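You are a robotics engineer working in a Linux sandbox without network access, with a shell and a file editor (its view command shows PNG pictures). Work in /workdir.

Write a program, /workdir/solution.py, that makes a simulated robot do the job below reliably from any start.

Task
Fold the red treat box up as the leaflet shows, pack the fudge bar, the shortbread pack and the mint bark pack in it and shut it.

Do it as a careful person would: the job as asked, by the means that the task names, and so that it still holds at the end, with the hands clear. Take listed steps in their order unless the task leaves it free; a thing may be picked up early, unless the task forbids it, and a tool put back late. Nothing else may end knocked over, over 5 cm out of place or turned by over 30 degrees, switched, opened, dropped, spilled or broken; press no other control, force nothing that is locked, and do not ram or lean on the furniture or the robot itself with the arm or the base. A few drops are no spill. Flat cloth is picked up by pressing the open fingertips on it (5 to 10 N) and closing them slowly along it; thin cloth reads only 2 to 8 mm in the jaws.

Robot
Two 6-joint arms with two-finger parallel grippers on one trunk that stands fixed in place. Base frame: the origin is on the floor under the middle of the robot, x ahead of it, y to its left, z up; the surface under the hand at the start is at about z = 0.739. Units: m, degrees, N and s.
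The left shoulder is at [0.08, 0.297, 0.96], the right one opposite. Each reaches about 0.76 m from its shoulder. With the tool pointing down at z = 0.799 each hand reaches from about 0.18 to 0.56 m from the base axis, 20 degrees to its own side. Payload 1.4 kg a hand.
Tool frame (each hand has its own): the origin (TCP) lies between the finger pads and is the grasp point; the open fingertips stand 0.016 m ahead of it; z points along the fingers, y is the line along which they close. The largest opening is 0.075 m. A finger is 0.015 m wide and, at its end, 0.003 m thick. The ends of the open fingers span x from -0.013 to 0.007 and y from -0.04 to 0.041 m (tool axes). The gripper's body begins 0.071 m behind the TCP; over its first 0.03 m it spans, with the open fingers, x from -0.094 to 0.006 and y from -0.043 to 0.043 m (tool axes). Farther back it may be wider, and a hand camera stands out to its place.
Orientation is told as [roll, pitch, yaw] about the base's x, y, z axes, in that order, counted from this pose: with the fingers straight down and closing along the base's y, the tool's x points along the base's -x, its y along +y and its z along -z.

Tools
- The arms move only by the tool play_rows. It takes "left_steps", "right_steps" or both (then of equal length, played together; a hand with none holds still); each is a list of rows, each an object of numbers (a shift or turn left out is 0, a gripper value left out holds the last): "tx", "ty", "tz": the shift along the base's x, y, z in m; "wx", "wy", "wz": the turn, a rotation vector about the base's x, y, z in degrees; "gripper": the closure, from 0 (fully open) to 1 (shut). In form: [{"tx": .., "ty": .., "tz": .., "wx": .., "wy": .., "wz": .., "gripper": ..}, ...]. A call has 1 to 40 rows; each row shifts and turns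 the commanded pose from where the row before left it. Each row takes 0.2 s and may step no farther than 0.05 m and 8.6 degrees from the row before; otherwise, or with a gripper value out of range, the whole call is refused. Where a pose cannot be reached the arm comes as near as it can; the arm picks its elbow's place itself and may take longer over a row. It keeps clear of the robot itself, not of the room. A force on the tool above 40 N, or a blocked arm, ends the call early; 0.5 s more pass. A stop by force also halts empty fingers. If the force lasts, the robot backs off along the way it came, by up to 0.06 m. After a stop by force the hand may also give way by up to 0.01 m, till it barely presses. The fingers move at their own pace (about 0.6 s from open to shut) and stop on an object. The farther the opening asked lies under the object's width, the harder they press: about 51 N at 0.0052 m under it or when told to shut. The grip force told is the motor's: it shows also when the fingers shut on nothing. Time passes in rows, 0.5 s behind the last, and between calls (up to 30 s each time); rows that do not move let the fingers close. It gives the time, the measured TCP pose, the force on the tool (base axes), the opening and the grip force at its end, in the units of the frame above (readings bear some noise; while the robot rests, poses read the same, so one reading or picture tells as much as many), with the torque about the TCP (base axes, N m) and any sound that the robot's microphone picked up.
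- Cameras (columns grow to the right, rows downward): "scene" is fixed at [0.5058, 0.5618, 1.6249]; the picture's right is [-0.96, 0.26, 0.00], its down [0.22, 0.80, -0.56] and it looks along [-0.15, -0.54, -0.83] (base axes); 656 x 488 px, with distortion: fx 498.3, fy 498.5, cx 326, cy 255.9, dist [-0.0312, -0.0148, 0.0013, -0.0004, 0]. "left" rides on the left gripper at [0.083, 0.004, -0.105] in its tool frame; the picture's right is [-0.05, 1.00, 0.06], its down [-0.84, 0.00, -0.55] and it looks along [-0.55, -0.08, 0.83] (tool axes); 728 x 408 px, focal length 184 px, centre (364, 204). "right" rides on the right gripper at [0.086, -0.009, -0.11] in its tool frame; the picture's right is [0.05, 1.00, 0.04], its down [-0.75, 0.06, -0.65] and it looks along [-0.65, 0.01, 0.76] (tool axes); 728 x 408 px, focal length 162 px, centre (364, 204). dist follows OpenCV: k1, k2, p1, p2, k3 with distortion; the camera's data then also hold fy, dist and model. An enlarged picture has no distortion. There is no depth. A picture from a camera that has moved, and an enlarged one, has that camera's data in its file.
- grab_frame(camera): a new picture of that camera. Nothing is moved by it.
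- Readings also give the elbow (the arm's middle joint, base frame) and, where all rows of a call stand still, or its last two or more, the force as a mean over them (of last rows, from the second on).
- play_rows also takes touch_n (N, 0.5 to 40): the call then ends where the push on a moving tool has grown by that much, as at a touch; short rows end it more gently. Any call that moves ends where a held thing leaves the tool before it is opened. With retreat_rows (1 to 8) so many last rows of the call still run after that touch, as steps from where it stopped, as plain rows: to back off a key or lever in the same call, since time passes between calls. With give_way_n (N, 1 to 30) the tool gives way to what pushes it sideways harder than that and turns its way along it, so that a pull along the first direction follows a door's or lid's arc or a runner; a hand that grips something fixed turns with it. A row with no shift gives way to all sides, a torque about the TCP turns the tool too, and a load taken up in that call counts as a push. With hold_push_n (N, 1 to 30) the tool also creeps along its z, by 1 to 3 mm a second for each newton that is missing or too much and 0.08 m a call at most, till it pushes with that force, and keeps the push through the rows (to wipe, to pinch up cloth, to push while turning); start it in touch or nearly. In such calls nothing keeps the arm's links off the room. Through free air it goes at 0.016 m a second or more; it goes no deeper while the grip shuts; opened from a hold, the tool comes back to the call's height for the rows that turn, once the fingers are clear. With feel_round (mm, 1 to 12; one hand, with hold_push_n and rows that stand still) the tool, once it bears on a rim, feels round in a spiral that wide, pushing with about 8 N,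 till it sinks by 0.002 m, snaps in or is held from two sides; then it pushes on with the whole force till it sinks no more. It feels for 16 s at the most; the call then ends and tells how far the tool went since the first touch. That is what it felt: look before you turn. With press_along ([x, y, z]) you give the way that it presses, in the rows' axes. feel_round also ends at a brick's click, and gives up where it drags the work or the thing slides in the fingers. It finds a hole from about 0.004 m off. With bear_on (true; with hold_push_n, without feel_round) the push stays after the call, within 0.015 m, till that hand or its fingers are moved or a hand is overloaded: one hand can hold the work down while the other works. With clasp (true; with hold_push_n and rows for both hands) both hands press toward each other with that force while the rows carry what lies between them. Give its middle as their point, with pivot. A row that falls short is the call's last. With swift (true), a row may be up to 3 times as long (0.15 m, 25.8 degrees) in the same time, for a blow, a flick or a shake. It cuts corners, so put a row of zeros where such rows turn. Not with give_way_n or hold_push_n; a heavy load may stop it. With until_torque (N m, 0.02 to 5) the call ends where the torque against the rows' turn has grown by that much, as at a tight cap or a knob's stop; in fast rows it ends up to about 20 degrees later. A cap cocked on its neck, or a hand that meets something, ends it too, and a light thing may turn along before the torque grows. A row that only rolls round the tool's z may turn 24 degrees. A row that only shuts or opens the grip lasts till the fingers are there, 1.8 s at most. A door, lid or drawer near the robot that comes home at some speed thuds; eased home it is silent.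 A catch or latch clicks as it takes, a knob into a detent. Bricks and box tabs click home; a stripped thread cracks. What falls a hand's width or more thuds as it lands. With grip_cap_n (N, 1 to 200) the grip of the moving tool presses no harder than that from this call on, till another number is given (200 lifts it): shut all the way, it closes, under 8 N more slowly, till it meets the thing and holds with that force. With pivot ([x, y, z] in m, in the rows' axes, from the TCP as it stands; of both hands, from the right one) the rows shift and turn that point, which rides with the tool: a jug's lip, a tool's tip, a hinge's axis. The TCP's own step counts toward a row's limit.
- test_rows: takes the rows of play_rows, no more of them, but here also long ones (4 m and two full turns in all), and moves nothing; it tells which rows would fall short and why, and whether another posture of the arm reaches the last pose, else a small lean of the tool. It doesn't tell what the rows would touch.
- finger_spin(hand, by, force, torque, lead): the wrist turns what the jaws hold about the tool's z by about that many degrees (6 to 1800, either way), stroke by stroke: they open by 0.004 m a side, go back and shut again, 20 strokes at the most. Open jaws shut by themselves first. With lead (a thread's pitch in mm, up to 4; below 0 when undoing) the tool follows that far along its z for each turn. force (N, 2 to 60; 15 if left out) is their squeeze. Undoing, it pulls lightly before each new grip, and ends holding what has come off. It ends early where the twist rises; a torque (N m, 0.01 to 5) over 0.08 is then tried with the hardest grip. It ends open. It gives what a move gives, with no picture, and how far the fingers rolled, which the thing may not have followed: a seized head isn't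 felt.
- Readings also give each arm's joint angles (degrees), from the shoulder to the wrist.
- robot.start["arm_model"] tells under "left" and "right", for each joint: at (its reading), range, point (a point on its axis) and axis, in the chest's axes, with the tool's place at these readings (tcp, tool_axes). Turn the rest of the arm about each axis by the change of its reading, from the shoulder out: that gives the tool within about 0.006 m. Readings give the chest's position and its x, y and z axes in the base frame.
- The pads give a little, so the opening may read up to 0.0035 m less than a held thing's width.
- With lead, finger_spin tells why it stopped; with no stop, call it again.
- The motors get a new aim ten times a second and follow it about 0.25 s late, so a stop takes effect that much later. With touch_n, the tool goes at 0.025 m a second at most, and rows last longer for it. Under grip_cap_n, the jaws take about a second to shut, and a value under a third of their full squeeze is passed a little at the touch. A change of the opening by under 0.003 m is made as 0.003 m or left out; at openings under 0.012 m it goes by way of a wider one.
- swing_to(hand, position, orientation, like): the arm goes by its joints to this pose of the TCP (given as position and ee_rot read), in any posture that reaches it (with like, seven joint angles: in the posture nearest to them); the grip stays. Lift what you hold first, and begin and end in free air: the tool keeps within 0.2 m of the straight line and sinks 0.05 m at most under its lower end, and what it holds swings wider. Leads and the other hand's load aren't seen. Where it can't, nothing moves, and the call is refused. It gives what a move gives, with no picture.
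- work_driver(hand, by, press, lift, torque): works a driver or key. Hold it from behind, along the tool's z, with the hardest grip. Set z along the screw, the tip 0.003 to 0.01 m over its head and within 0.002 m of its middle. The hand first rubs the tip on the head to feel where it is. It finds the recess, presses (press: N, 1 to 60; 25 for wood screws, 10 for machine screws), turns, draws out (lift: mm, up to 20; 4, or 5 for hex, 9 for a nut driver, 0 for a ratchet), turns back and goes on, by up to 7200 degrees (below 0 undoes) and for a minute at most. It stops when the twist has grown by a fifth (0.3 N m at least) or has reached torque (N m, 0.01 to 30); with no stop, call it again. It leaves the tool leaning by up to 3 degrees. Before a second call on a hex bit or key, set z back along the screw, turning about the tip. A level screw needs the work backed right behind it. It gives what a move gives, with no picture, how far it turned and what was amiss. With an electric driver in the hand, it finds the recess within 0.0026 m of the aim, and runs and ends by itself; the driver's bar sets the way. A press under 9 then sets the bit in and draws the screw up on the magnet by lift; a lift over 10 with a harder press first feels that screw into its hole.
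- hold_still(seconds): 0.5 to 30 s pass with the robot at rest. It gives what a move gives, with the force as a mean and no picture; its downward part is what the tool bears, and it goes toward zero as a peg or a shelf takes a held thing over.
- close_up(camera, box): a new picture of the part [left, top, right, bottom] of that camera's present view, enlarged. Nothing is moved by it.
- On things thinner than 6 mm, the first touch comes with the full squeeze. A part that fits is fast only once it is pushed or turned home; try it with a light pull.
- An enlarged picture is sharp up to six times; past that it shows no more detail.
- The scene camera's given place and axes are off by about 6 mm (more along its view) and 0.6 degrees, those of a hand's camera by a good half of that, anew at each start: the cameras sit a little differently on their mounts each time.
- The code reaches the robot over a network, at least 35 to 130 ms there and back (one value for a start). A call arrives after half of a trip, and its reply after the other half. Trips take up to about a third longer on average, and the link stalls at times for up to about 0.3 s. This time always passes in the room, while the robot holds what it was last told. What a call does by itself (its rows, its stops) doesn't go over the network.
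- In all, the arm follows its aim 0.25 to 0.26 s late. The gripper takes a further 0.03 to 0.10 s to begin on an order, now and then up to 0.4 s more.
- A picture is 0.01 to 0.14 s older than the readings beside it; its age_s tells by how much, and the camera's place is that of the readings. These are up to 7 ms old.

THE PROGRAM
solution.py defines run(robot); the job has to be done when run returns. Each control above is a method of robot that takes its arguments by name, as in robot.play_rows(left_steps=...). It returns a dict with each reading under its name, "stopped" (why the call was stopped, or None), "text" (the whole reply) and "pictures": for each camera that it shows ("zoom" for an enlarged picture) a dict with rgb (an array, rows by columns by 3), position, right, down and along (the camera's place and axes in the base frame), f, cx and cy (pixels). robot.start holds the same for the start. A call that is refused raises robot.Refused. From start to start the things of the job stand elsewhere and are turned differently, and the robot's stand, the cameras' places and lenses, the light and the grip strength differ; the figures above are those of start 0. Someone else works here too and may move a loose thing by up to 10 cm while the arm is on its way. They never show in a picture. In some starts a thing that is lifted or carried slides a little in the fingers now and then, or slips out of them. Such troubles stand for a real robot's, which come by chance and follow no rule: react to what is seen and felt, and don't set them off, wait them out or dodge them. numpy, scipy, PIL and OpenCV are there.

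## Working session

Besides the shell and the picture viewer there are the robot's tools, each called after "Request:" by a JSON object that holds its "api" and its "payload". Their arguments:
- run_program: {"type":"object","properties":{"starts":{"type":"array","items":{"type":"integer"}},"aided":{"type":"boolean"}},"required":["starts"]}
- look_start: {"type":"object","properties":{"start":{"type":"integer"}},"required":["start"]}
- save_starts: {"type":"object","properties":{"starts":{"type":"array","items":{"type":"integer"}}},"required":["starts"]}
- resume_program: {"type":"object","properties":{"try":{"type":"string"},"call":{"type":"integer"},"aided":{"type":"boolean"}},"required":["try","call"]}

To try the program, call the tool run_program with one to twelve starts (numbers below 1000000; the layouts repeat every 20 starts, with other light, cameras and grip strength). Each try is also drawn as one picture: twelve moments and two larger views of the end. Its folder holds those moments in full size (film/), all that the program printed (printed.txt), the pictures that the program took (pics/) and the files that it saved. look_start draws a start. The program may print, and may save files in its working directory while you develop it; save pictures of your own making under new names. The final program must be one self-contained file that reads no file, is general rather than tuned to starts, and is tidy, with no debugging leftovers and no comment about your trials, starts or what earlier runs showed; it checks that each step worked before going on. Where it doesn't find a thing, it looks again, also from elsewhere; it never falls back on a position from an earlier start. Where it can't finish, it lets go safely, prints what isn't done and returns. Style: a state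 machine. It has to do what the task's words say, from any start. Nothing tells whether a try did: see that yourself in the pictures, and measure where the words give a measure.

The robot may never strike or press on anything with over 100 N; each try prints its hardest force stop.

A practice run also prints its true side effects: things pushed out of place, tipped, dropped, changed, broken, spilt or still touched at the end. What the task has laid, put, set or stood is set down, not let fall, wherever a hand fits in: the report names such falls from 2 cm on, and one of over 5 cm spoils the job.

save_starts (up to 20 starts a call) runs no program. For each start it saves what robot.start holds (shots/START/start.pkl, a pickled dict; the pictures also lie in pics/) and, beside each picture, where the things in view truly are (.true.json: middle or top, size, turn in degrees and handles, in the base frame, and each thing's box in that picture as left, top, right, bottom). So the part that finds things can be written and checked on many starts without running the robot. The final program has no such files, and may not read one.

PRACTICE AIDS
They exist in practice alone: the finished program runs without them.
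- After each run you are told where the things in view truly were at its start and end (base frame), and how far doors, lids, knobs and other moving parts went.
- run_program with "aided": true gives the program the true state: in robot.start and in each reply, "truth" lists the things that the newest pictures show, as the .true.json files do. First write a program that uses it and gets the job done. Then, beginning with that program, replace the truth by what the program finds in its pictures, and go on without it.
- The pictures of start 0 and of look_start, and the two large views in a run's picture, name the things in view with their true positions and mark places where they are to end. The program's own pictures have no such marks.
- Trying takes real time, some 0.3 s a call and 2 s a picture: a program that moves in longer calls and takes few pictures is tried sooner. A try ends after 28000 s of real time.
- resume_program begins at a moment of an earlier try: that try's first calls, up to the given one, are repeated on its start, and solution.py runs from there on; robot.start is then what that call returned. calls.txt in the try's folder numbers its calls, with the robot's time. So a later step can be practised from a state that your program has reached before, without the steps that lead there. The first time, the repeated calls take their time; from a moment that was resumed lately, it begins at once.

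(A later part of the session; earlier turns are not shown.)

```bash
cd /workdir && cat src/c_arm.py src/d_rig.py
```

```text
HANDS = ('left', 'right')
OTHER = {'left': 'right', 'right': 'left'}
TIP = 0.016
FULL_OPENING = 0.075


# The arm as capsules, in mm: link, two ends, radius.
LIMBS = np.array([(3, 7, 0, 12, -50, 0, -59, 8), (3, 3, 56, -83, 3, -56, -83, 6), (3, -92, 64, -76, -92, -64, -76, 8),
                  (3, -45, 0, -120, -45, 0, -168, 31), (3, -8, 0, -118, 98, 0, -122, 10),
                  (2, 27, 0, 14, 73, 0, -4, 32), (2, 72, 0, 22, -3, 0, 62, 31), (2, 9, 1, 62, 9, -1, 62, 48),
                  (1, 30, 0, 61, 250, 0, 55, 33), (0, 0, 0, 0, 0, 0, 264, 36)])
LIMB_BEADS = 0, 0, 0, 3, 9, 3, 3, 1, 10, 9
TRUNK_FRONT = 0.172
PLATE_HEIGHTS = 0.82, 0.85


def segment_distance(a0, a1, b0, b1):
    u, v, w = a1 - a0, b1 - b0, a0 - b0
    uu, uv, vv, uw, vw = ((x * y).sum(-1) for x, y in ((u, u), (u, v), (v, v), (u, w), (v, w)))
    s = np.clip((uv * vw - vv * uw) / (uu * vv - uv * uv + 1e-14), 0, 1)
    t = np.clip((uv * s + vw) / vv, 0, 1)
    s = np.clip((uv * t - uw) / uu, 0, 1)
    return np.linalg.norm(w + s[..., None] * u - t[..., None] * v, axis=-1)


def limb_ends(chain, q):
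    """Both ends of every capsule, shaped (..., capsule, 2, 3)."""
    frames = np.stack(chain.links(q), axis=-3)[..., LIMBS[:, 0], :, :]
    ends = LIMBS[:, 1:7].reshape(-1, 2, 3) * MM
    return ends @ np.swapaxes(frames[..., :3, :3], -1, -2) + frames[..., None, :3, 3]


def arms_clearance(one, other):
    a, b = one[..., :, None, :, :], other[..., None, :, :, :]
    distance = segment_distance(a[..., 0, :], a[..., 1, :], b[..., 0, :], b[..., 1, :])
    return (distance - (LIMBS[:, 7, None] + LIMBS[:, 7]) * MM).min(axis=(-1, -2))


def trunk_clearance(ends):
    hand = ends[..., :8, :, :]
    front = TRUNK_FRONT - np.clip(hand[..., 2] - 0.9, 0, 0.02)
    return (hand[..., 0] - LIMBS[:8, 7, None] * MM - front + np.maximum(np.abs(hand[..., 1]) - 0.42, 0) * 3).min(axis=(-1, -2))


class Arm:
    """One arm: its readings, its commanded pose and the errors that lie between them and the truth.

    Poses that the rest of the program deals in are true poses of the fingertip frame, which is the
    tool frame moved to the end of the fingers."""
    # Base shift and tilt, joint offsets, sag per N m, camera shift and tilt, posture-bound rest.
    ERROR_MEAN = np.r_[np.zeros(12), np.radians([0, 0.03, 0.06, 0.6, 0.6, 0.6]), np.zeros(12)]
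    ERROR_SPREAD = np.r_[[0.006] * 3, np.radians([0.8, 1.0, 0.3]), np.radians([1, 1.2, 1.2, 1.5, 2, 1.5]),
                         np.radians([0.001, 0.05, 0.08, 0.2, 0.4, 0.4]), [0.004, 0.003, 0.008],
                         np.radians([0.4] * 3), [0.0009] * 3, np.radians([0.2] * 3)]
    FRICTION_LAG = np.radians([0.35, 0.55, 0.27, 0.58, 0.62, 0.6])
    LAG_PER_NM = np.radians([0, 0.055, 0.12, 0.28, 0.2, 0])
    STIFFNESS = np.array([78.0, 76.0, 74.0, 9.0, 9.0, 9.0])
    WEIGHTS = 9.81 * np.array([0, 1.47, 0.98, 0.47, 0.40, 0.6])
    MASS_SHARES = np.diag([1, 0.5, 0.5, 0.3, 0, 0]) + np.diag([0, 0.5, 0.5, 0.7, 1], 1)

    def __init__(self, name, start):
        self.name = name
        self.chain = Chain(start['arm_model'][name], start['chest position'])
        self.errors = self.ERROR_MEAN.copy()
        self.push = np.zeros(6)
        self.lead = np.zeros(6)
        self.read(start)
        self.commanded = self.reading.copy()
        self.aim = self.q.copy()
        self.jaws = self.opening
        self.mount = inverse(self.reading) @ View(start['pictures'][name]).told

    def read(self, reply):
        turned = Rotation.from_euler('xyz', reply[self.name + '_ee_rot'], degrees=True).as_matrix()
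        self.reading = pose(turned @ TOOL_DOWN, reply[self.name + '_position'])
        self.q = self.chain.solve(self.reading)[0]
        self.force = np.array(reply[self.name + '_contact_force'])
        self.opening = reply[self.name + '_opening']

    def gravity_torque(self, q):
        tool, points, axes = self.chain.axes(q)
        centres = self.MASS_SHARES @ points
        centres[..., 5, :] = apply(tool, [-0.04, 0, -0.075])
        outward = np.triu(np.ones((6, 6))) * self.WEIGHTS
        lever = outward @ centres - points * outward.sum(axis=1)[:, None]
        return lever[..., 0] * axes[..., 1] - lever[..., 1] * axes[..., 0]

    def push_torque(self, q, push):
        """Joint torques for a push: a force and where it acts in the fingertip frame."""
        tool, points, axes = self.chain.axes(q)
        contact = apply(tool, [0, 0, TIP]) + (tool[..., :3, :3] @ push[..., 3:, None])[..., 0]
        return (np.cross(axes, contact[..., None, :] - points) * push[..., None, :3]).sum(axis=-1)

    def strain(self, q, push):
        """How far the joints must be sent beyond q for a push."""
        return self.push_torque(q, push) / self.STIFFNESS

    def loaded(self):
        """The joint readings less what the links give under the present push."""
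        return self.q - self.push_torque(self.q, self.push) * self.ERROR_MEAN[12:18]

    def lag(self, q):
        return self.FRICTION_LAG + self.LAG_PER_NM * np.abs(self.gravity_torque(q))

    def wrist_pose(self, q, errors=None):
        e = self.errors if errors is None else errors
        bent = self.chain.forward(q + e[6:12] + e[12:18] * self.gravity_torque(q))
        shoulder = self.chain.root - 0.041 * UP
        tilt = rotvec_matrix(e[3:6])
        return pose(tilt, shoulder - tilt @ shoulder + e[:3]) @ bent @ pose(rotvec_matrix(e[27:30]), e[24:27])

    def camera_pose(self, errors=None):
        e = self.errors if errors is None else errors
        shifted = pose(rotvec_matrix(e[21:24]) @ self.mount[:3, :3], self.mount[:3, 3] + e[18:21])
        return self.wrist_pose(self.loaded(), e) @ shifted

    def tip_pose(self, q=None):
        return self.wrist_pose(self.loaded() if q is None else q) @ pose(None, [0, 0, TIP])

    def joints_for(self, target):
        """Joint readings at which the fingertips are truly at the target, and their room."""
        q, room = self.chain.solve(target @ pose(None, [0, 0, -TIP]))
        for _ in range(3):
            q, room = self.chain.solve(target @ inverse(self.tip_pose(q)) @ self.chain.forward(q))
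        return q, room


class Trouble(Exception):
    """A step did not go as planned."""


class Outdated(Exception):
    """A thing no longer lies where it did when the step was planned; nothing has been touched yet."""


class Stop(NamedTuple):
    """A point of a hand's path in the base frame; push is a force and where on the hand it acts."""
    pose: np.ndarray
    opening: float
    push: np.ndarray = np.zeros(6)
    speed: float = 0.08


class Rig:
    """Moves both arms along fingertip paths, making up for their errors and their friction."""
    ROW_S = 0.2
    JAW_RATE = 0.06

    def __init__(self, robot):
        self.robot = robot
        self.arms = {hand: Arm(hand, robot.start) for hand in HANDS}
        self.reply = robot.start
        self.clicks = 0

    def move(self, paths, rest=0, **options):
        """paths: for each hand the stops to pass; the hands reach their n-th stops together."""
        last = {hand: Stop(arm.tip_pose(arm.aim), arm.jaws, arm.push) for hand, arm in self.arms.items()}
        tracks = {hand: [] for hand in paths}
        for stops in zip(*paths.values()):
            seconds = 0.0
            for hand, stop in zip(paths, stops):
                way = gap(last[hand].pose, stop.pose)
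                seconds = max(seconds, np.linalg.norm(way[:3]) / stop.speed, np.linalg.norm(way[3:]) * 0.12 / stop.speed,
                              abs(stop.opening - last[hand].opening) / self.JAW_RATE,
                              np.linalg.norm(stop.push - last[hand].push) / 30)
            count = max(1, math.ceil(seconds / self.ROW_S - 0.05))
            for hand, stop in zip(paths, stops):
                A, last[hand] = last[hand], stop
                for s in np.arange(1, count + 1) / count:
                    q, room = self.arms[hand].joints_for(blend(A.pose, stop.pose, s))
                    if room < -0.06:
                        raise Trouble(f'the {hand} hand cannot reach {np.round(stop.pose[:3, 3], 3).tolist()}')
                    tracks[hand].append((q, A.opening + s * (stop.opening - A.opening), A.push + s * (stop.push - A.push)))
        self.play(tracks, rest, **options)

    def swing(self, hand, route, opening, **options):
        """Through joint space by way of the given joint angles."""
        arm = self.arms[hand]
        track = []
        for a, b in zip([arm.aim] + list(route), route):
            pace = np.abs(b - a) / np.radians([30, 25, 25, 40, 45, 60])
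            track += list(np.linspace(a, b, math.ceil(pace.max() / self.ROW_S) + 2)[1:])
        self.play({hand: [(q, opening, np.zeros(6)) for q in track]}, **options)
        self.anchor(hand)

    def anchor(self, hand):
        """Rows are relative, so an absolute order now and then keeps the commanded pose known."""
        arm = self.arms[hand]
        attitude = Rotation.from_matrix(arm.commanded[:3, :3] @ TOOL_DOWN).as_euler('xyz', degrees=True)
        with suppress(self.robot.Refused):
            arm.read(self.robot.swing_to(hand=hand, position=arm.commanded[:3, 3].tolist(), orientation=attitude.tolist()))

    def play(self, tracks, rest=0, leads=None, **options):
        """tracks: for each hand and row the joint angles, the opening and the push."""
        rows = [{} for _ in next(iter(tracks.values()))]
        for hand, track in tracks.items():
            arm = self.arms[hand]
            for row, (q, opening, push) in zip(rows, track):
                strain, lag = arm.strain(q, push), arm.lag(q)
                urge = 12 * (q - arm.aim) + (strain - arm.strain(q, arm.push)) * [1, 1, 1, 0, 0, 0]
                arm.lead = np.clip(arm.lead + urge, -lag, lag) if leads is None else leads[hand]
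                sent = np.clip(q + arm.lead + strain, arm.chain.low + 0.005, arm.chain.high - 0.005)
                arm.aim, arm.jaws, arm.push = q, opening, push
                row[hand] = arm.chain.forward(sent), opening
        self.send(rows + rows[-1:] * rest, **options)

    def send(self, rows, carrying=False, **options):
        """rows: for each row and hand the pose to command and the opening."""
        while rows:
            steps, reached = {hand: [] for hand in rows[0]}, []
            before = {hand: self.arms[hand].commanded for hand in steps}
            for row in rows:
                ways = {hand: gap(before[hand], row[hand][0]) * np.repeat([1, 180 / math.pi], 3) for hand in row}
                parts = math.ceil(max(max(np.linalg.norm(w[:3]) / 0.049, np.linalg.norm(w[3:]) / 8.5, 1) for w in ways.values()))
                if len(reached) + parts > 40:
                    break
                reached += [len(set(reached))] * parts
                for hand, (before[hand], opening) in row.items():
                    step = dict(zip(('tx', 'ty', 'tz', 'wx', 'wy', 'wz'), (ways[hand] / parts).tolist()))
                    steps[hand] += [dict(step, gripper=float(np.clip(1 - opening / FULL_OPENING, 0, 1)))] * parts
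            self.reply = self.robot.play_rows(**{hand + '_steps': steps[hand] for hand in steps}, **options)
            text = self.reply['text']
            self.clicks += sum(line.count('click') for line in text.splitlines() if 'heard' in line)
            extra = [l for l in text.split('\n') if not l.startswith(('left_', 'right_', 'time', 'chest', 'stops so')) and 'joints allow' not in l]  # DEV
            if extra: P('NOTE', [e[:150] for e in extra])  # DEV
            cut = self.reply['stopped'] or 'out of reach' in text
            for hand, arm in self.arms.items():
                arm.read(self.reply)
                if hand in steps:
                    arm.commanded = arm.reading if cut else before[hand]
            if not cut:
                rows = rows[reached[-1] + 1:]
            elif 'left the tool' in text and not carrying:
                for hand in steps:
                    self.anchor(hand)
                row = re.search(r'stopped in row (\d+)', text)
                rows = rows[reached[min(int(row[1]), len(reached)) - 1 if row else -1]:]
            else:
                for hand in steps:
                    self.arms[hand].aim, self.arms[hand].push = self.arms[hand].q, np.zeros(6)
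                raise Trouble('a hand fell short of its path')

    def settle(self, hand, within=0.0015, tries=4):
        """Nudges the joints against their friction till the fingertips are where they were sent."""
        arm = self.arms[hand]
        for _ in range(tries):
            if np.linalg.norm(gap(arm.tip_pose(), arm.tip_pose(arm.aim))[:3]) < within:
                break
            error = arm.aim - arm.loaded()
            sign = np.sign(error) * (np.abs(error) > np.radians([0.07, 0.07, 0.07, 0.12, 0.15, 0.4]))
            lead = sign * np.maximum(sign * (arm.lead + error), 0.85 * arm.lag(arm.q))
            self.play({hand: [(arm.aim, arm.jaws, arm.push)]}, rest=1, leads={hand: lead})
```

```bash
cd /workdir && cat src/e_plan.py
```

```text
def build_hand():
    """The hand as spheres in the fingertip frame (mm): centre, radius and which jaw moves it."""
    spheres = []
    for height, count in ((1, 2), (10, 2), (20, 3), (32, 4), (45, 4), (58, 4), (74, 5)):
        radius = np.interp(height, [0, 27, 66], [1.2, 3, 11.5])
        heel = np.interp(height, [0, 50, 72], [-5, -50, -92])
        for x in np.linspace(7 - radius, heel + radius, count):
            spheres += [(x, jaw * radius, -height, radius, jaw) for jaw in (-1, 1)]
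    spheres += [(x, y, -102, 17, 0) for x in (-8, -44, -80) for y in (-42, -14, 14, 42)]
    spheres += [(-44, 0, -145, 32, 0), (20, 0, -135, 10, 0), (55, 0, -135, 10, 0), (92, 0, -132, 18, 0)]
    return np.array(spheres)


HAND_SPHERES = build_hand()
PACK_HALF = np.array([0.052, 0.021, 0.0105])
PACK_SPINE = np.linspace([-0.04, 0, 0], [0.04, 0, 0], 5)


class Block(NamedTuple):
    """A cuboid that the arms keep clear of."""
    pose: np.ndarray
    half: np.ndarray


def panel_blocks(box, angles, leave_out=()):
    blocks = []
    for name, T in panel_poses(angles).items():
        if name not in leave_out:
            low, high = np.min(PANELS[name][3], axis=0), np.max(PANELS[name][3], axis=0)
            blocks.append(Block(box @ T @ pose(None, np.r_[low + high, 0] * MM / 2), np.r_[high - low, 3] * MM / 2))
    return blocks


class Scene(NamedTuple):
    """What the arms work on and keep clear of, as it is or as it will be."""
    box: np.ndarray
    angles: dict
    packs: dict
    room: 'Room'

    def after(self, angles):
        return self._replace(angles={**self.angles, **angles})

    def without(self, *names):
        return self._replace(packs={name: T for name, T in self.packs.items() if name not in names})

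    def card_clearance(self, spheres, leave_out=()):
        table = Block(self.box @ pose(None, [0, 0, -0.1 - HALF_CARD * MM]), np.array([2, 2, 0.1]))
        return block_clearance(*spheres, panel_blocks(self.box, self.angles, leave_out) + [table])

    def pack_clearance(self, spheres):
        return block_clearance(*spheres, [Block(T, PACK_HALF) for T in self.packs.values()])

    def supports(self, points):
        """Whether the table is under points that are given in the box frame, in mm."""
        return self.room.inset(apply(self.box, np.asarray(points) * MM)).min() > 0.012


def hand_spheres(opening, bare=0.0):
    hand = HAND_SPHERES[-HAND_SPHERES[:, 2] >= bare]
    return hand[:, :3] * MM + np.outer(hand[:, 4], [0, opening / 2, 0]), hand[:, 3] * MM


def arm_spheres(arm, q, opening, bare=0.0, tip=None):
    """Centres and radii of spheres that cover hand, wrist and forearm, but for `bare` mm of the fingers."""
    local, radii = hand_spheres(opening, bare)
    tip = arm.tip_pose(q) if tip is None else tip
    ends = limb_ends(arm.chain, q)
    limbs = np.concatenate([ends[..., 5:7, 0, :], ends[..., 3:9, 1, :][..., [0, 2, 4], :],
                            np.linspace(ends[..., 8, 0, :], ends[..., 8, 1, :], 5, axis=-2)], axis=-2)
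    true_from_read = tip @ pose(None, [0, 0, -TIP]) @ inverse(arm.chain.forward(q))
    return (np.concatenate([apply(tip, local), apply(true_from_read, limbs)], axis=-2),
            np.r_[radii, np.full(limbs.shape[-2], 0.038)])


def block_clearance(centres, radii, blocks):
    least = np.full(centres.shape[:-2], 1.0)
    for block in blocks:
        beyond = np.abs((centres - block.pose[:3, 3]) @ block.pose[:3, :3]) - block.half
        distance = np.sqrt((np.maximum(beyond, 0) ** 2).sum(axis=-1))
        least = np.minimum(least, (distance - radii).min(axis=-1))
    return least


def attitudes(tilts, yaw_step=15):
    """Attitudes of the hand: leaning by the given angles to all sides, and turned about its own axis."""
    result = []
    for tilt in tilts:
        for way in range(0, 360 if tilt else 1, 30):
            lean = turn([cos(way), sin(way), 0], tilt)
            result += list(lean @ spin(2, np.radians(np.arange(0, 360, yaw_step))) @ TOOL_DOWN)
    return np.array(result)


ANY_WAY = attitudes((0, 12, 24, 36, 44))


def across(closing, leans, pointing=-UP):
    """Attitudes whose jaws close along a line, either way round, leaning about that line by the given angles."""
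    return np.array([np.c_[np.cross(y, pointing), y, pointing] @ turn([0, 1, 0], lean)
                     for y in (unit(closing), -unit(closing)) for lean in leans])


def overhang(R, direction):
    """By how many degrees the leading edge of the shut fingers leans toward a level direction."""
    edges = R @ np.array([(x, y, -27) for x in (-24, 0) for y in (-3.7, 3.7)]).T
    return np.degrees(np.arctan2(np.asarray(direction) @ edges, UP @ edges)).max(axis=-1)


class Key(NamedTuple):
    """A moment of a stroke, in the box frame and in mm.

    at: where the fingertip is; that is the middle between the two, unless `other` gives the direction
    from the working finger to the other one. turned: the hand's turn from its chosen attitude.
    angles: the creases that differ at this moment from what they are before the stroke."""
    at: tuple
    opening: float = 0.0
    force: tuple = (0, 0, 0)
    turned: np.ndarray = np.eye(3)
    other: tuple = (0, 0, 0)
    angles: dict = {}
    speed: float = 0.06
    squeeze: float = 0.0
    contact: tuple = (0, 0, 0)

    def stop(self, box, attitude):
        R = self.turned @ attitude
        contact = (self.contact - np.sign(R[..., 1] @ self.other)[..., None] * [0, self.opening / 2, 0]) * MM
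        place = np.asarray(self.at) * MM - (R @ contact[..., None])[..., 0]
        force = np.broadcast_to(box[:3, :3] @ self.force, contact.shape)
        return Stop(box @ pose(R, place), max(self.opening - self.squeeze, 0) * MM,
                    np.concatenate([force, contact], -1), self.speed)


class Role(NamedTuple):
    """One way for a hand to do its part: its keys, the attitudes to choose from and what each costs.

    touches: the panels that the last `depth` mm of the fingers may meet. stroke: what the keys stem from."""
    keys: list
    attitudes: np.ndarray
    cost: np.ndarray = 0.0
    touches: tuple = ()
    depth: float = 50.0
    stroke: object = None


class Part(NamedTuple):
    """A role as given to a hand."""
    hand: str
    attitude: np.ndarray
    role: Role
    merit: float
    limbs: np.ndarray


def shortfall(margin, enough):
    """Cost of a margin: none where it is enough, and growing steeply as it goes to zero."""
    return np.where(margin > 0, 10 * np.maximum(1 - margin / enough, 0) ** 2, np.inf)


class Planner:
    """Chooses hands and attitudes for strokes, and finds free ways between them."""

    def __init__(self, arms):
        self.arms = arms
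        self.random = np.random.default_rng(0)
        self.why = []  # DEV

    def parts(self, scene, hand, role, states=({},), keep=40):
        """The best attitudes for a role; states are further crease angles to keep clear of at its last key."""
        arm = self.arms[hand]
        R, cost = role.attitudes, np.broadcast_to(role.cost, len(role.attitudes))
        margins, limbs = np.ones((len(R), 5)), np.zeros((len(R), 0, 2, len(LIMBS), 2, 3))
        for key in role.keys:
            stop = key.stop(scene.box, R)
            q, room = arm.joints_for(stop.pose)
            both = np.stack([q, q + arm.strain(q, stop.push)], axis=1)
            room = np.minimum(room, np.minimum(both - arm.chain.low, arm.chain.high - both).min(axis=(1, 2)))
            ends = limb_ends(arm.chain, both)
            limbs = np.concatenate([limbs, ends[:, None]], axis=1)
            whole, lower, upper = (arm_spheres(arm, q, key.opening * MM, bare, stop.pose) for bare in (0, 15, role.depth))
            card = np.ones(len(R))
            for angles in states if key is role.keys[-1] else [{}]:
                then = scene.after({**key.angles, **angles})
                card = np.min([card, then.card_clearance(lower, role.touches),
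                               then.card_clearance(upper, set(PANELS) - set(role.touches))], axis=0)
            margins = np.minimum(margins, np.c_[room - 0.035, trunk_clearance(ends).min(axis=1) - 0.004, card - 0.002,
                                                scene.pack_clearance(whole) - 0.002, scene.room.clearance(whole) - 0.003])
            fit = (margins > 0).all(axis=1)
            if not fit.any():
                self.why.append((hand, I(key.at), I((margins > 0).sum(0)), I(margins[np.argmax((margins * [0.15, 1, 1, 1, 1]).min(1))] * [57, 1e3, 1e3, 1e3, 1e3])))  # DEV
                return []
            R, cost, margins, limbs = R[fit], cost[fit], margins[fit], limbs[fit]
        cost = cost + shortfall(margins, np.array([0.15, 0.02, 0.01, 0.01, 0.025])).sum(axis=1)
        order = list(np.argsort(cost))
        return [Part(hand, R[i], role, -cost[i], limbs[i]) for i in order[:keep // 2] + order[keep // 2:4 * keep:7]]

    def solo(self, scene, roles):
        """The best hand and attitude for one of the roles, which come in the order of preference."""
        best = None
        for role in roles:
            if best and best.merit > -np.min(role.cost) - 0.3:
                break
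            for part in self.parts(scene, 'left', role, keep=2) + self.parts(scene, 'right', role, keep=2):
                if best is None or part.merit > best.merit:
                    best = part
        if best is None:
            raise Trouble('no hand can reach it')
        return [best]

    def duet(self, scene, works, helps, together=False):
        """A part for each hand. The helper waits at its last key, unless both pass their keys together."""
        best, pair = -np.inf, None
        states = [{} if together else key.angles for key in works[0].keys]
        states = [s for i, s in enumerate(states) if s not in states[:i]]
        for worker, helper in (HANDS, HANDS[::-1]):
            working = [part for role in works for part in self.parts(scene, worker, role)]
            helping = [part for role in helps if working for part in self.parts(scene, helper, role, states)]
            self.why.append((worker, len(working), len(helping)))  # DEV
            if not helping:
                continue
            merits = np.array([part.merit for part in helping])
            others = np.array([part.limbs if together else part.limbs[-1:] for part in helping])
            for work in sorted(working, key=lambda part: -part.merit):
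                hopeful = np.flatnonzero(work.merit + merits > best)
                if not len(hopeful):
                    break
                apart = np.ones(len(hopeful))
                for n in reversed(range(len(work.limbs))):
                    apart = np.minimum(apart, arms_clearance(others[hopeful, n * together], work.limbs[n]).min(axis=1))
                    hopeful, apart = hopeful[apart > 0.012], apart[apart > 0.012]
                merit = work.merit + merits[hopeful] - shortfall(apart - 0.012, 0.03)
                if len(merit) and merit.max() > best:
                    best, other = merit.max(), helping[hopeful[merit.argmax()]]
                    pair = [work._replace(merit=best - other.merit), other]
        if pair is None:
            raise Trouble('the hands cannot both reach their places')
        return pair

    def clearances(self, scene, hand, q, opening, load=None):
        """How far joint angles keep an arm, and the points of a load in its fingertip frame, from each kind of thing."""
        arm, other = self.arms[hand], self.arms[OTHER[hand]]
        ends = limb_ends(arm.chain, q)
        centres, radii = spheres = arm_spheres(arm, q, opening)
        if load is not None:
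            spheres = np.concatenate([centres, apply(arm.tip_pose(q), load)], axis=-2), np.r_[radii, [0.012] * len(load)]
        margins = [scene.card_clearance(spheres), scene.pack_clearance(spheres), scene.room.clearance(spheres) - 0.01,
                   trunk_clearance(ends) + 0.008]
        for held in (other.aim, other.chain.solve(other.commanded)[0]):
            margins.append(arms_clearance(ends, limb_ends(other.chain, held)) - 0.012)
        return np.stack(margins, axis=-1)

    def route(self, scene, hand, goal, opening, load=None):
        """Joint angles to pass on a free way to the goal."""
        arm = self.arms[hand]
        ends = np.array([arm.aim, goal])
        at_ends = self.clearances(scene, hand, ends, opening, load) - 0.004
        if at_ends[1].min() < -0.014:
            raise Trouble(f'there is no room for the {hand} hand')
        routes = ends[None]
        for spread in (0.15, 0.3, 0.5, 0.7, 0.7, 0.7, 0.7):
            routes = routes[np.argsort(np.abs(np.diff(routes, axis=1)).sum(axis=(1, 2)))]
            for samples, kept in ((3, 40), (8, 8), (32, 1)):
                ways = np.linspace(routes[:, :-1], routes[:, 1:], samples, axis=2)
                from_ends = np.linalg.norm(ways[..., None, :] - ends, axis=-1)
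                wanted = np.minimum((at_ends + 0.03 * from_ends[..., None]).min(axis=-2), 0.02)
                routes = routes[(self.clearances(scene, hand, ways, opening, load) >= wanted).all(axis=(1, 2, 3))][:kept]
            if len(routes):
                return routes[0, 1:]
            shares = np.sort(self.random.uniform(-0.2, 1.2, (150, 2, 1)).clip(0, 1), axis=1)
            noise = self.random.normal(0, spread, (150, 1, 6)) + self.random.normal(0, spread / 2, (150, 2, 6))
            raised = self.random.uniform(0, 2 * spread, (150, 1, 1)) * np.array([0, -0.6, -0.4, 0.6, 0, 0])
            vias = ends[0] + shares * (goal - ends[0]) + noise * self.random.uniform(0, 1, (150, 1, 1)) + raised
            inset = np.array([0.1, 0.1, 0.1, 0.1, 0.35, 0.1])
            vias = np.clip(vias, arm.chain.low + inset + [0, 0, 0.5, 0, 0, 0], arm.chain.high - inset)
            routes = np.concatenate([np.tile(ends[:1], (150, 1, 1)), vias, np.tile(ends[1:], (150, 1, 1))], axis=1)
        raise Trouble(f'the {hand} hand has no free way')
```

```bash
cd /workdir && cat src/f_eye.py src/g_room.py
```

```text
# Turns steps at quarter pixels into the blurred slopes that a camera shows at half pixels.
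EDGE_BLUR = np.exp(-(np.arange(-3.875, 4, 0.25)[:, None] - np.arange(-4, 4.1, 0.5)) ** 2 / 1.28) / 4


def body_spheres(arm, q, opening):
    """Spheres that cover all that a camera can see of an arm."""
    centres, radii = (part[:len(HAND_SPHERES)] for part in arm_spheres(arm, q, opening))
    ends = limb_ends(arm.chain, q)
    limbs = np.concatenate([np.linspace(*ends[n], count) for n, count in enumerate(LIMB_BEADS)])
    true_from_read = arm.wrist_pose(q) @ inverse(arm.chain.forward(q))
    return np.r_[centres, apply(true_from_read, limbs)], np.r_[radii, np.repeat(LIMBS[:, 7] * MM, LIMB_BEADS)]


def blocked(origin, rays, centres, radii):
    """Which of the unit rays meet one of the spheres; spheres round the origin do not count."""
    ways = (centres - origin).astype(np.float32)
    grazing = (ways * ways).sum(axis=1) - radii ** 2
    apart = grazing > 0.04 ** 2
    return (rays.astype(np.float32) @ ways[apart].T > np.sqrt(grazing[apart]).astype(np.float32)).any(axis=-1)


def behind_trunk(origin, rays):
    """Which of the rays meet the plate that the arms stand on."""
    hidden = False
    for height in PLATE_HEIGHTS:
        reach = (height - origin[..., 2]) / np.minimum(rays[..., 2], -1e-6)
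        x, y = origin[..., 0] + reach * rays[..., 0], origin[..., 1] + reach * rays[..., 1]
        hidden |= (reach > 0) & (x < TRUNK_FRONT + 0.008) & (np.abs(y) < 0.43)
    return hidden


def plane_grid(middle, cells, cell):
    steps = np.arange(-cells, cells + 1) * cell
    return middle + np.stack(np.broadcast_arrays(steps[None], steps[:, None], 0), axis=-1)


def tint(colours, grey):
    """How far colours differ from a grey in hue and saturation, and the logarithm of their brightness against it."""
    logs = np.log(colours / grey.astype(np.float32) + 0.08)
    return np.hypot(logs[..., 0] - logs[..., 1], logs[..., 2] - logs[..., 1]), logs[..., 1]


def commonest(colours):
    colour = np.median(colours, axis=0) + 1
    for share in (70, 50):
        off, bright = tint(colours, colour)
        distance = off + 0.2 * np.abs(bright)
        colour = colours[distance <= np.percentile(distance, share)].mean(axis=0) + 1e-3
    return colour


class Sight(View):
    """A picture made ready for measuring: where the robot is in it, and how much of each pixel is red card."""
    COARSE = 4

    def __init__(self, camera, picture, tracker):
        super().__init__(picture)
        self.camera = camera
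        self.pose = tracker.camera_pose(self)
        nudges = np.eye(len(tracker.x[tracker.PART[camera]])) * 1e-4
        self.response = np.array([gap(self.pose, tracker.camera_pose(self, nudge)) for nudge in nudges]).T * 1e4
        columns, rows = ((np.arange(n // self.COARSE) + 0.5) * self.COARSE - 0.5 for n in self.size)
        rays = self.rays(np.stack(np.meshgrid(columns, rows), axis=-1))
        self.free = 1 - behind_trunk(self.pose[:3, 3], rays).astype(np.float32)
        for hand, arm in tracker.arms.items():
            centres, radii = body_spheres(arm, arm.loaded(), arm.opening)
            self.free[blocked(self.pose[:3, 3], rays, centres, radii + (0.005 if hand == camera else 0.008))] = 0
        self.adapted = False
        self.learn_colours(np.array([200.0, 85.0, 75.0]), np.array([85.0, 78.0, 75.0]))

    def learn_colours(self, card, table):
        self.card, self.table = card, table
        shares = self.rgb[..., :2].astype(np.float32) @ np.linalg.inv([card[:2], table[:2]]).astype(np.float32)
        self.cover = np.clip(shares[..., 0] / np.maximum(shares.sum(axis=-1), 0.08), 0, 1)

    def shows(self, pixels):
        return self.inside(pixels) & (sample(self.free, (pixels + 0.5) / self.COARSE - 0.5) > 0.99)

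    def evidence(self, pixels):
        """From -1 for no card to 1 for card; 0 where the picture does not tell."""
        return np.clip(sample(self.cover, pixels) * 4 - 2, -1, 1) * self.shows(pixels)

    def adapt(self, frames):
        """Takes the colours of card and table from where they are expected."""
        points = plane_grid(apply(frames[0], [0, 0.07, 0]), 24, 0.015).reshape(-1, 3)
        pixels = self.project(points)
        red = cast(frames, self.pose[:3, 3], points - self.pose[:3, 3]) > 0
        colours, evidence = sample(self.rgb, pixels).astype(float), self.evidence(pixels)
        lit = self.shows(pixels) & (colours[:, 0] > 40)
        card, table = colours[lit & red & (evidence > -1)], colours[lit & ~red & (evidence == -1)]
        if min(len(card), len(table)) > 30:
            self.learn_colours(np.median(card, axis=0), commonest(table))
            self.adapted = True


class Fit(NamedTuple):
    """share: how many of the expected edge points were found where the fitted box has them."""
    share: float
    x: np.ndarray
    cov: np.ndarray
    expected: np.ndarray
    found: np.ndarray

    def shows(self, crease):
        n = CREASES.index(crease)
        found = self.found[RIM_MOVED_BY[self.expected, n]]
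        return found.sum() > max(6, 0.55 * len(found)) and np.diag(self.cov)[Tracker.ANGLES][n] < math.radians(2.5) ** 2


class Tracker:
    """An iterated Kalman filter that fits the box, and the errors of arms and cameras, to edges in pictures."""
    PART = {'left': slice(0, 30), 'right': slice(30, 60), 'scene': slice(60, 66)}
    PLACE, ANGLES = slice(66, 70), slice(70, 84)
    FLEETING = np.r_[24:30, 54:60]
    SEARCHES = None, (0.13, range(-12, 13, 3)), (0.6, range(-90, 90, 4)), (0.6, range(90, 270, 4))

    def __init__(self, arms, height):
        self.arms = arms
        self.x = np.r_[Arm.ERROR_MEAN, Arm.ERROR_MEAN, np.zeros(6), 0.4, 0, height, 0, np.zeros(14)]
        spread = np.r_[Arm.ERROR_SPREAD, Arm.ERROR_SPREAD, [0.008] * 3, [0.009] * 3, [0.01] * 18]
        self.cov = np.diag(spread ** 2)
        self.firm = {}
        for hand, arm in arms.items():
            arm.errors = self.x[self.PART[hand]]

    @property
    def box(self):
        return pose(spin(2, self.x[69]), self.x[66:69])

    @box.setter
    def box(self, T):
        self.x[[66, 67, 69]] = T[0, 3], T[1, 3], math.atan2(T[1, 0], T[0, 0])

    @property
    def angles(self):
        return dict(zip(CREASES, np.degrees(self.x[self.ANGLES]).tolist()))

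    def expect(self, angles):
        self.x[self.ANGLES] = np.radians(list({**self.angles, **angles}.values()))

    def frames(self):
        return panel_frames(self.box, self.angles)

    def camera_pose(self, sight, change=0.0):
        errors = self.x[self.PART[sight.camera]] + change
        if sight.camera in self.arms:
            return self.arms[sight.camera].camera_pose(errors)
        return pose(rotvec_matrix(errors[3:]) @ sight.told[:3, :3], sight.told[:3, 3] + errors[:3])

    def tip_spread(self, hand, q):
        """The variance of the fingertips' place against the box, for a stack of joint angles."""
        arm = self.arms[hand]
        jacobian = np.zeros((len(q), 3, len(self.x)))
        jacobian[..., 66:69] = -np.eye(3)
        for n, nudge in enumerate(np.eye(30)[:24] * 1e-4, self.PART[hand].start):
            jacobian[..., n] = (arm.wrist_pose(q, arm.errors + nudge) - arm.wrist_pose(q))[:, :3, 3] * 1e4
        return ((jacobian @ self.cov) * jacobian).sum(axis=(1, 2))

    def locate(self, sights, reach, turns, cell=0.005):
        """Slides and turns the box's silhouette over the table, and puts the box where it fits best."""
        cells, more = 70, int(reach / cell)
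        middle, frames = apply(self.box, [0, 0.075, 0]), self.frames()
        scores = np.zeros((len(turns), 2 * more + 1, 2 * more + 1), np.float32)
        for sight in sights:
            origin = sight.pose[:3, 3]
            shape = cast(frames, origin, plane_grid(middle, cells, cell) - origin)
            shape -= cv2.GaussianBlur(shape, (0, 0), 4)
            evidence = sight.evidence(sight.project(plane_grid(middle, cells + more, cell)))
            for score, angle in zip(scores, turns):
                turned = cv2.warpAffine(shape, cv2.getRotationMatrix2D((cells, cells), -angle, 1), shape.shape)
                score += cv2.matchTemplate(evidence, turned, cv2.TM_CCORR)
        n, row, column = np.unravel_index(scores.argmax(), scores.shape)
        shift = np.array([column - more, row - more, 0]) * cell
        self.box = pose(None, shift) @ about(middle, UP, turns[n]) @ self.box

    def scan(self, sights, ranges):
        """Tries some creases at all angles in their ranges, and keeps those that best explain the pictures."""
        step = (2.0, 5.0, 12.0)[len(ranges) - 1]
        trials = np.array(list(itertools.product(*(np.arange(low, high + 1, step) for low, high in ranges.values()))))
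        frames = [panel_frames(self.box, {**self.angles, **dict(zip(ranges, trial))}) for trial in trials]
        swept = np.concatenate([rim_points(f)[moved_by(ranges)] for f in frames])
        scores = -240 * (((trials - [self.angles[name] for name in ranges]) / np.ptp(trials, axis=0)) ** 2).sum(axis=1)
        for sight in sights:
            pixels = sight.project(swept)
            seen = sight.inside(pixels)
            area = np.zeros(sight.cover.shape, np.uint8)
            if seen.sum() > 20:
                cv2.fillConvexPoly(area, cv2.convexHull(pixels[seen].astype(np.int32)), 1)
                pixels = np.argwhere(cv2.dilate(area, np.ones((7, 7))))[:, ::-1]
                stride = len(pixels) // 9000 + 1
                rays, evidence = sight.rays(pixels[::stride]), sight.evidence(pixels[::stride])
                scores += [stride * cast(f, sight.pose[:3, 3], rays) @ evidence for f in frames]
        self.expect(dict(zip(ranges, trials[scores.argmax()])))

    def edges(self, sight, frames, chosen, narrowing):
        """How far across the expected edges the real ones lie: Jacobian, offsets, pixel size, search range."""
        origin, points = sight.pose[:3, 3], rim_points(frames)
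        pixels = sight.project(points)
        across = np.cross(unit(points - origin), (frames[RIM_PANEL, :3, :3] @ RIM_TANGENT[..., None])[..., 0])
        chosen = np.flatnonzero(chosen & sight.shows(pixels) & sight.inside(pixels, 6) & (np.linalg.norm(across, axis=1) > 0.25))
        points, pixels, across = points[chosen], pixels[chosen], unit(across[chosen])
        way = sight.project(points + across * MM) - pixels
        size = MM / np.linalg.norm(way, axis=1)
        rays = (points - origin)[:, None] + (across * size[:, None])[:, None] * np.arange(-4, 4.1, 0.25)[:, None]
        slopes = np.diff(cast(frames, origin, rays), axis=1) @ EDGE_BLUR
        strong = (slopes[:, 4:-4] ** 2).sum(axis=1) > 0.1
        if not strong.any():
            return np.zeros((0, len(self.x) + 4))
        chosen, points, pixels, across, way, size, slopes = (a[strong] for a in (chosen, points, pixels, across, way, size, slopes))

        jacobian = np.zeros((len(points), len(self.x)))
        jacobian[:, self.PART[sight.camera]] = -np.c_[across, np.cross(points - origin, across)] @ sight.response
        jacobian[:, self.PLACE] = np.c_[across, np.cross(points - frames[0, :3, 3], across)[:, 2]]
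        for n, (T, name) in enumerate(zip(frames[1:], CREASES)):
            hinge, axis = apply(T, np.r_[PANELS[name][1], 0] * MM), T[:3, :3] @ PANELS[name][2]
            jacobian[:, self.ANGLES.start + n] = RIM_MOVED_BY[chosen, n] * (np.cross(points - hinge, across) @ axis)

        spread = np.sqrt(((jacobian @ self.cov) * jacobian).sum(axis=1)) / size
        ranges = np.maximum(np.minimum(2.5 * spread, 36) * narrowing, 2.5)
        steps = np.arange(-int(2 * ranges.max()) - 8.5, int(2 * ranges.max()) + 9) / 2
        lines = pixels[:, None] + unit(way)[:, None] * steps[:, None]
        real = np.diff(sample(sight.cover, lines), axis=1) * sight.shows(lines)[:, 1:]
        match = np.einsum('nsk,nk->ns', np.lib.stride_tricks.sliding_window_view(real, 17, axis=1), slopes)
        match /= (slopes ** 2).sum(axis=1, keepdims=True)
        offsets = (np.arange(match.shape[1]) - match.shape[1] // 2) / 2
        best = (np.minimum(match, 0.6 + 0.1 * match) - 0.5 * (offsets / ranges[:, None]) ** 2)[:, 1:-1].argmax(axis=1) + 1
        before, peak, after = (match[np.arange(len(best)), best + n] for n in (-1, 0, 1))
        offset = offsets[best] + np.clip((after - before) / np.maximum(4 * (2 * peak - before - after), 1e-6), -0.7, 0.7)
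        return np.c_[jacobian, np.where(peak > 0.3, offset, np.nan) * size, size, ranges * size, chosen]

    def refine(self, sights, leave_out=(), rounds=6):
        """Returns the new covariance, and for all expected edge points their index and whether they were found."""
        chosen = ~moved_by(leave_out)
        prior, known = self.x.copy(), np.linalg.inv(self.cov)
        for n in range(rounds):
            frames = self.frames()
            rows = np.concatenate([self.edges(sight, frames, chosen, 0.55 ** n) for sight in sights])
            found = np.isfinite(rows[:, -4])
            jacobian, (offset, size, ranges, _) = rows[found, :-4], rows[found, -4:].T
            noise = np.hypot(0.22 * ranges, 0.3 * MM)
            step, miss = np.zeros(len(self.x)), 0.3 * offset
            for _ in range(5):
                weighted = jacobian.T / (4 * (noise ** 2 + miss ** 2) * (1 + (miss / noise / 3) ** 2))
                normal = known + weighted @ jacobian
                step = np.linalg.solve(normal, weighted @ offset + known @ (prior - self.x))
                miss = offset - jacobian @ step
            self.x += step
            for sight in sights:
                sight.pose = self.camera_pose(sight)
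        found[found] = np.abs(miss) < size + 0.7 * MM
        self.miss = miss / size  # DEV
        return np.linalg.inv(normal), rows[:, -1].astype(int), found

    def renew(self, places, spread):
        self.cov[places, :] = self.cov[:, places] = 0
        self.cov[places, places] = np.square(spread)

    def fit(self, sights, doubts, search, drift):
        """Fits the box from where it is expected, or from where a coarse search puts it."""
        for sight in sights:
            sight.pose = self.camera_pose(sight)
        if search:
            self.locate(sights, *search)
        for sight in sights:
            sight.adapt(self.frames())
        doubted = [name for ranges in doubts for name in ranges]
        bent = [abs(angle) > 1.5 or name in doubted for name, angle in self.angles.items()]
        self.x[self.ANGLES] *= bent
        self.expect(self.firm)
        spreads = np.select([[name in self.firm for name in CREASES], bent], [1, 4], 0.05)
        self.renew(self.FLEETING, np.tile(Arm.ERROR_SPREAD[24:], 2))
        self.cov[[66, 67, 69], [66, 67, 69]] += np.square([drift, drift, 4 * drift])
        self.renew(np.r_[self.ANGLES], np.radians(spreads))
        if doubts:
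            self.refine(sights, doubted, 4)
            for ranges in doubts:
                self.scan(sights, ranges)
        cov, expected, found = self.refine(sights)
        return Fit(found.sum() / (len(found) + 10), self.x.copy(), cov, expected, found)

    def observe(self, sights, doubts=(), lost=False, drift=0.005):
        """Takes over the best fit, if the pictures bear it out. doubts: ranges of creases that have changed."""
        x, cov, fits = self.x.copy(), self.cov, []
        for search in self.SEARCHES[2 * lost:]:
            self.x[:], self.cov = x, cov.copy()
            fits.append(self.fit(sights, doubts, search, 0.005 if search else drift))
            if fits[-1].share > 0.82 and not lost:
                break
        best = max(fits, key=lambda fit: fit.share)
        self.fits = fits  # DEV
        self.x[:], self.cov = (best.x, best.cov) if best.share > 0.6 else (x, cov)
        for sight in sights:
            sight.pose = self.camera_pose(sight)
        self.rest = self.x[self.FLEETING].copy()  # DEV
        self.x[self.FLEETING] = 0
        return best if best.share > 0.6 else None


PACK_HUES = {'mint bark pack': (135, 50), 'shortbread pack': (50, 19), 'fudge bar': (4, 26)}


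class Room:
    """The table's outline and the height of what stands on it, on a grid in the base frame."""
    CELL = 0.01
    CORNER = np.array([-0.1, -1.0])
    SHAPE = 115, 210, 42

    def __init__(self, level, heights, edges=(), bare=False):
        self.level, self.heights, self.edges, self.bare = level, heights, np.reshape(edges, (-1, 3)), bare
        solid = np.arange(self.SHAPE[2]) * self.CELL < np.broadcast_to(heights, self.SHAPE[:2])[..., None]
        solid[-1, :, 0] = True
        self.distance = (ndimage.distance_transform_edt(~solid).astype(np.float32) - 0.5) * self.CELL

    def clearance(self, spheres):
        centres, radii = spheres
        cells = (centres - np.r_[self.CORNER, self.level]).reshape(-1, 3).T / self.CELL
        distance = ndimage.map_coordinates(self.distance, cells, order=1, mode='nearest')
        return (distance.reshape(centres.shape[:-1]) - radii).min(axis=-1)

    def inset(self, points):
        """How far points lie within the table's edges."""
        return (self.edges[:, 2] - points[..., :2] @ self.edges[:, :2].T).min(axis=-1, initial=1.0)

    @classmethod
    def cells(cls, level):
        flat = np.moveaxis(np.indices(cls.SHAPE[:2]), 0, -1) * cls.CELL + cls.CORNER
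        return np.dstack([flat, np.full(cls.SHAPE[:2], level)])


def best_run(values):
    """Start and end of the stretch with the greatest sum."""
    sums = np.r_[0, np.cumsum(values)]
    end = (sums - np.minimum.accumulate(sums)).argmax()
    return sums[:end + 1].argmin(), end


def table_edges(evidence):
    """The near, right and left edge of the rectangle that holds most of what looks like the table."""
    best, edges = -np.inf, None
    deep, wide = np.arange(-30, 130) * Room.CELL, np.arange(-130, 130) * Room.CELL
    for angle in range(-45, 46):
        ahead, left = np.array([cos(angle), sin(angle)]), np.array([-sin(angle), cos(angle)])
        cells = (deep[:, None, None] * ahead + wide[:, None] * left - Room.CORNER) / Room.CELL
        turned = sample(np.pad(evidence, 1, constant_values=-0.1), cells[..., ::-1] + 1)
        first, last = 105, 155
        for _ in range(3):
            near, far = best_run(turned[:, first:last].sum(axis=1))
            first, last = best_run(turned[near:far].sum(axis=0))
        score = turned[near:far, first:last].sum() + np.maximum(turned[far:, first:last], 0).sum()
        if score > best:
            best, edges = score, [(*-ahead, -deep[near]), (*-left, -wide[first]), (*left, wide[last - 1])]
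    return np.array(edges)


def leaflet_slope(feet, places, blank):
    """A cap on heights: the one wide thing is the leaflet, which leans back from the side that faces the blank."""
    labels, _ = ndimage.label(feet)
    caps = np.ones(feet.shape)
    for label in np.flatnonzero(np.bincount(labels.ravel())[1:] > 400) + 1:
        wide = (labels == label) & (np.linalg.norm(places - blank, axis=-1) < 0.6)
        if wide.any():
            depths = places[wide] @ np.array([(cos(angle), sin(angle)) for angle in range(-70, 71, 2)]).T
            depths -= depths.min(axis=0)
            caps[wide] = 0.02 + 1.7 * depths[:, (depths < 0.025).sum(axis=0).argmax()]
    return caps


def map_room(sights, scene):
    """What never looks like the table from any side stands on it, and reaches up till the table shows behind it."""
    level = scene.box[2, 3] - HALF_CARD * MM
    ground = Room.cells(level)
    origin = ground.mean(axis=(0, 1)) + 20 * UP
    ours = cast(panel_frames(scene.box, scene.angles), origin, ground - origin) > 0
    ours |= scene.pack_clearance((ground[..., None, :], 0)) < 0.012
    ours = ndimage.binary_dilation(ours, iterations=2)
    voxels = ground[:, :, None] + np.arange(0, 0.27, 0.02)[:, None] * UP
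    shown, plain = np.zeros((2,) + voxels.shape[:3], np.float32)
    for sight in sights:
        off, bright = tint(cv2.GaussianBlur(sight.rgb.astype(np.float32), (0, 0), 1), sight.table)
        like_table = ((off < 0.13 - 0.1 * np.clip(bright, -1, 0)) & (bright < 0.5)).astype(np.float32)
        pixels = sight.project(voxels)
        steep = unit(sight.pose[:3, 3] - voxels)[..., 2] > 0.4
        shown += sight.shows(pixels) & steep
        plain += sight.shows(pixels) & steep & (sample(cv2.medianBlur(like_table, 5), pixels) > 0.9)
    evidence = np.where(ours | (shown[..., 0] == 0), -0.01, 2 * plain[..., 0] / np.maximum(shown[..., 0], 1) - 1.1)
    evidence[(ground[..., 0] < 0.14) & (np.abs(ground[..., 1]) < 0.5)] = -0.05
    edges = table_edges(evidence.astype(np.float32))
    inset = edges[:, 2] - ground[..., :2] @ edges[:, :2].T
    solid = plain <= 0.2 * shown
    feet = ndimage.binary_opening(solid[..., 0] & (shown[..., 0] > 0) & ~ours & (inset.min(axis=-1) > 0.02), np.ones((3, 3)))
    heights = feet * (np.cumprod(solid, axis=-1).sum(axis=-1) + 1) * 0.02
    heights = np.minimum(heights, leaflet_slope(feet, ground[..., :2], scene.box[:2, 3]))
    heights[(inset[..., 0] > 0) & (inset.min(axis=-1) < -0.03)] = 0.05
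    map_room.debug = evidence, feet  # DEV
    return Room(level, heights, edges, (ours | ~solid[..., 0]) & (inset.min(axis=-1) > 0))


def pack_templates(cell):
    """For each turn of a pack: how its wrapper's colour and its label's brightness are laid out."""
    turns, templates = np.arange(0, 180, 5), []
    grid = plane_grid(np.zeros(3), int(0.076 / cell), cell) / MM
    for angle in turns:
        along, aside = np.moveaxis(np.abs(grid @ turn(UP, angle)), -1, 0)[:2]
        label, core, top, near, far = (np.clip((np.minimum(a - along, b - aside)) * MM / cell + 0.5, 0, 1)
                                       for a, b in ((33, 11), (37, 13), (50, 20), (54, 24), (66, 36)))
        label, rim, round_about = (area / area.sum() for area in (label, top - core, far - near))
        templates.append(np.dstack([rim - 0.6 * label - 0.4 * round_about, 0.5 * (label - round_about)]).astype(np.float32))
    return turns, templates


def find_pack(name, sights, middle, reach, cell=0.003):
    """The pose of a pack that stands on a level near the middle, and how well it matches (up to about 1)."""
    turns, templates = pack_templates(cell)
    cells, border = int(reach / cell), len(templates[0]) // 2
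    grid = plane_grid(middle + 2 * PACK_HALF * UP, cells + border, cell)
    features, weights = np.zeros(grid.shape[:2] + (2,)), np.full(grid.shape[:2], 0.01)
    for sight in sights:
        pixels, way = sight.project(grid), sight.pose[:3, 3] - grid
        detail = np.minimum(sight.focal[0] * MM * way[..., 2] / (way * way).sum(axis=-1), 0.7)
        weight = sight.shows(pixels) * (detail * unit(way)[..., 2]) ** 2
        colours = sample(sight.rgb, pixels) / sight.table.astype(np.float32) + np.float32(0.04)
        hue, saturation, _ = cv2.split(cv2.cvtColor(colours, cv2.COLOR_RGB2HSV))
        off = np.abs((hue - PACK_HUES[name][0] + 180) % 360 - 180) / PACK_HUES[name][1]
        wrapper = np.clip(4 - 3.2 * off, 0, 1) * np.clip(saturation / 0.3 - 0.4, 0, 1)
        features += weight[..., None] * np.dstack([wrapper, np.log(np.clip(colours.min(axis=-1), 0.7, 2.0))])
        weights += weight
    features = (features / weights[..., None]).astype(np.float32)
    colour, label = (np.array([cv2.matchTemplate(features[..., n], template[..., n], cv2.TM_CCORR) for template in templates])
                     for n in (0, 1))
    scores = colour + np.minimum(label, colour)
    n, row, column = np.unravel_index(scores.argmax(), scores.shape)
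    before, peak, after = scores[[n - 1, n, (n + 1) % len(turns)], row, column]
    angle = turns[n] + 2.5 * (after - before) / max(2 * peak - before - after, 1e-6)
    return pose(turn(UP, angle), grid[row + border, column + border] - PACK_HALF * UP), float(peak)
```

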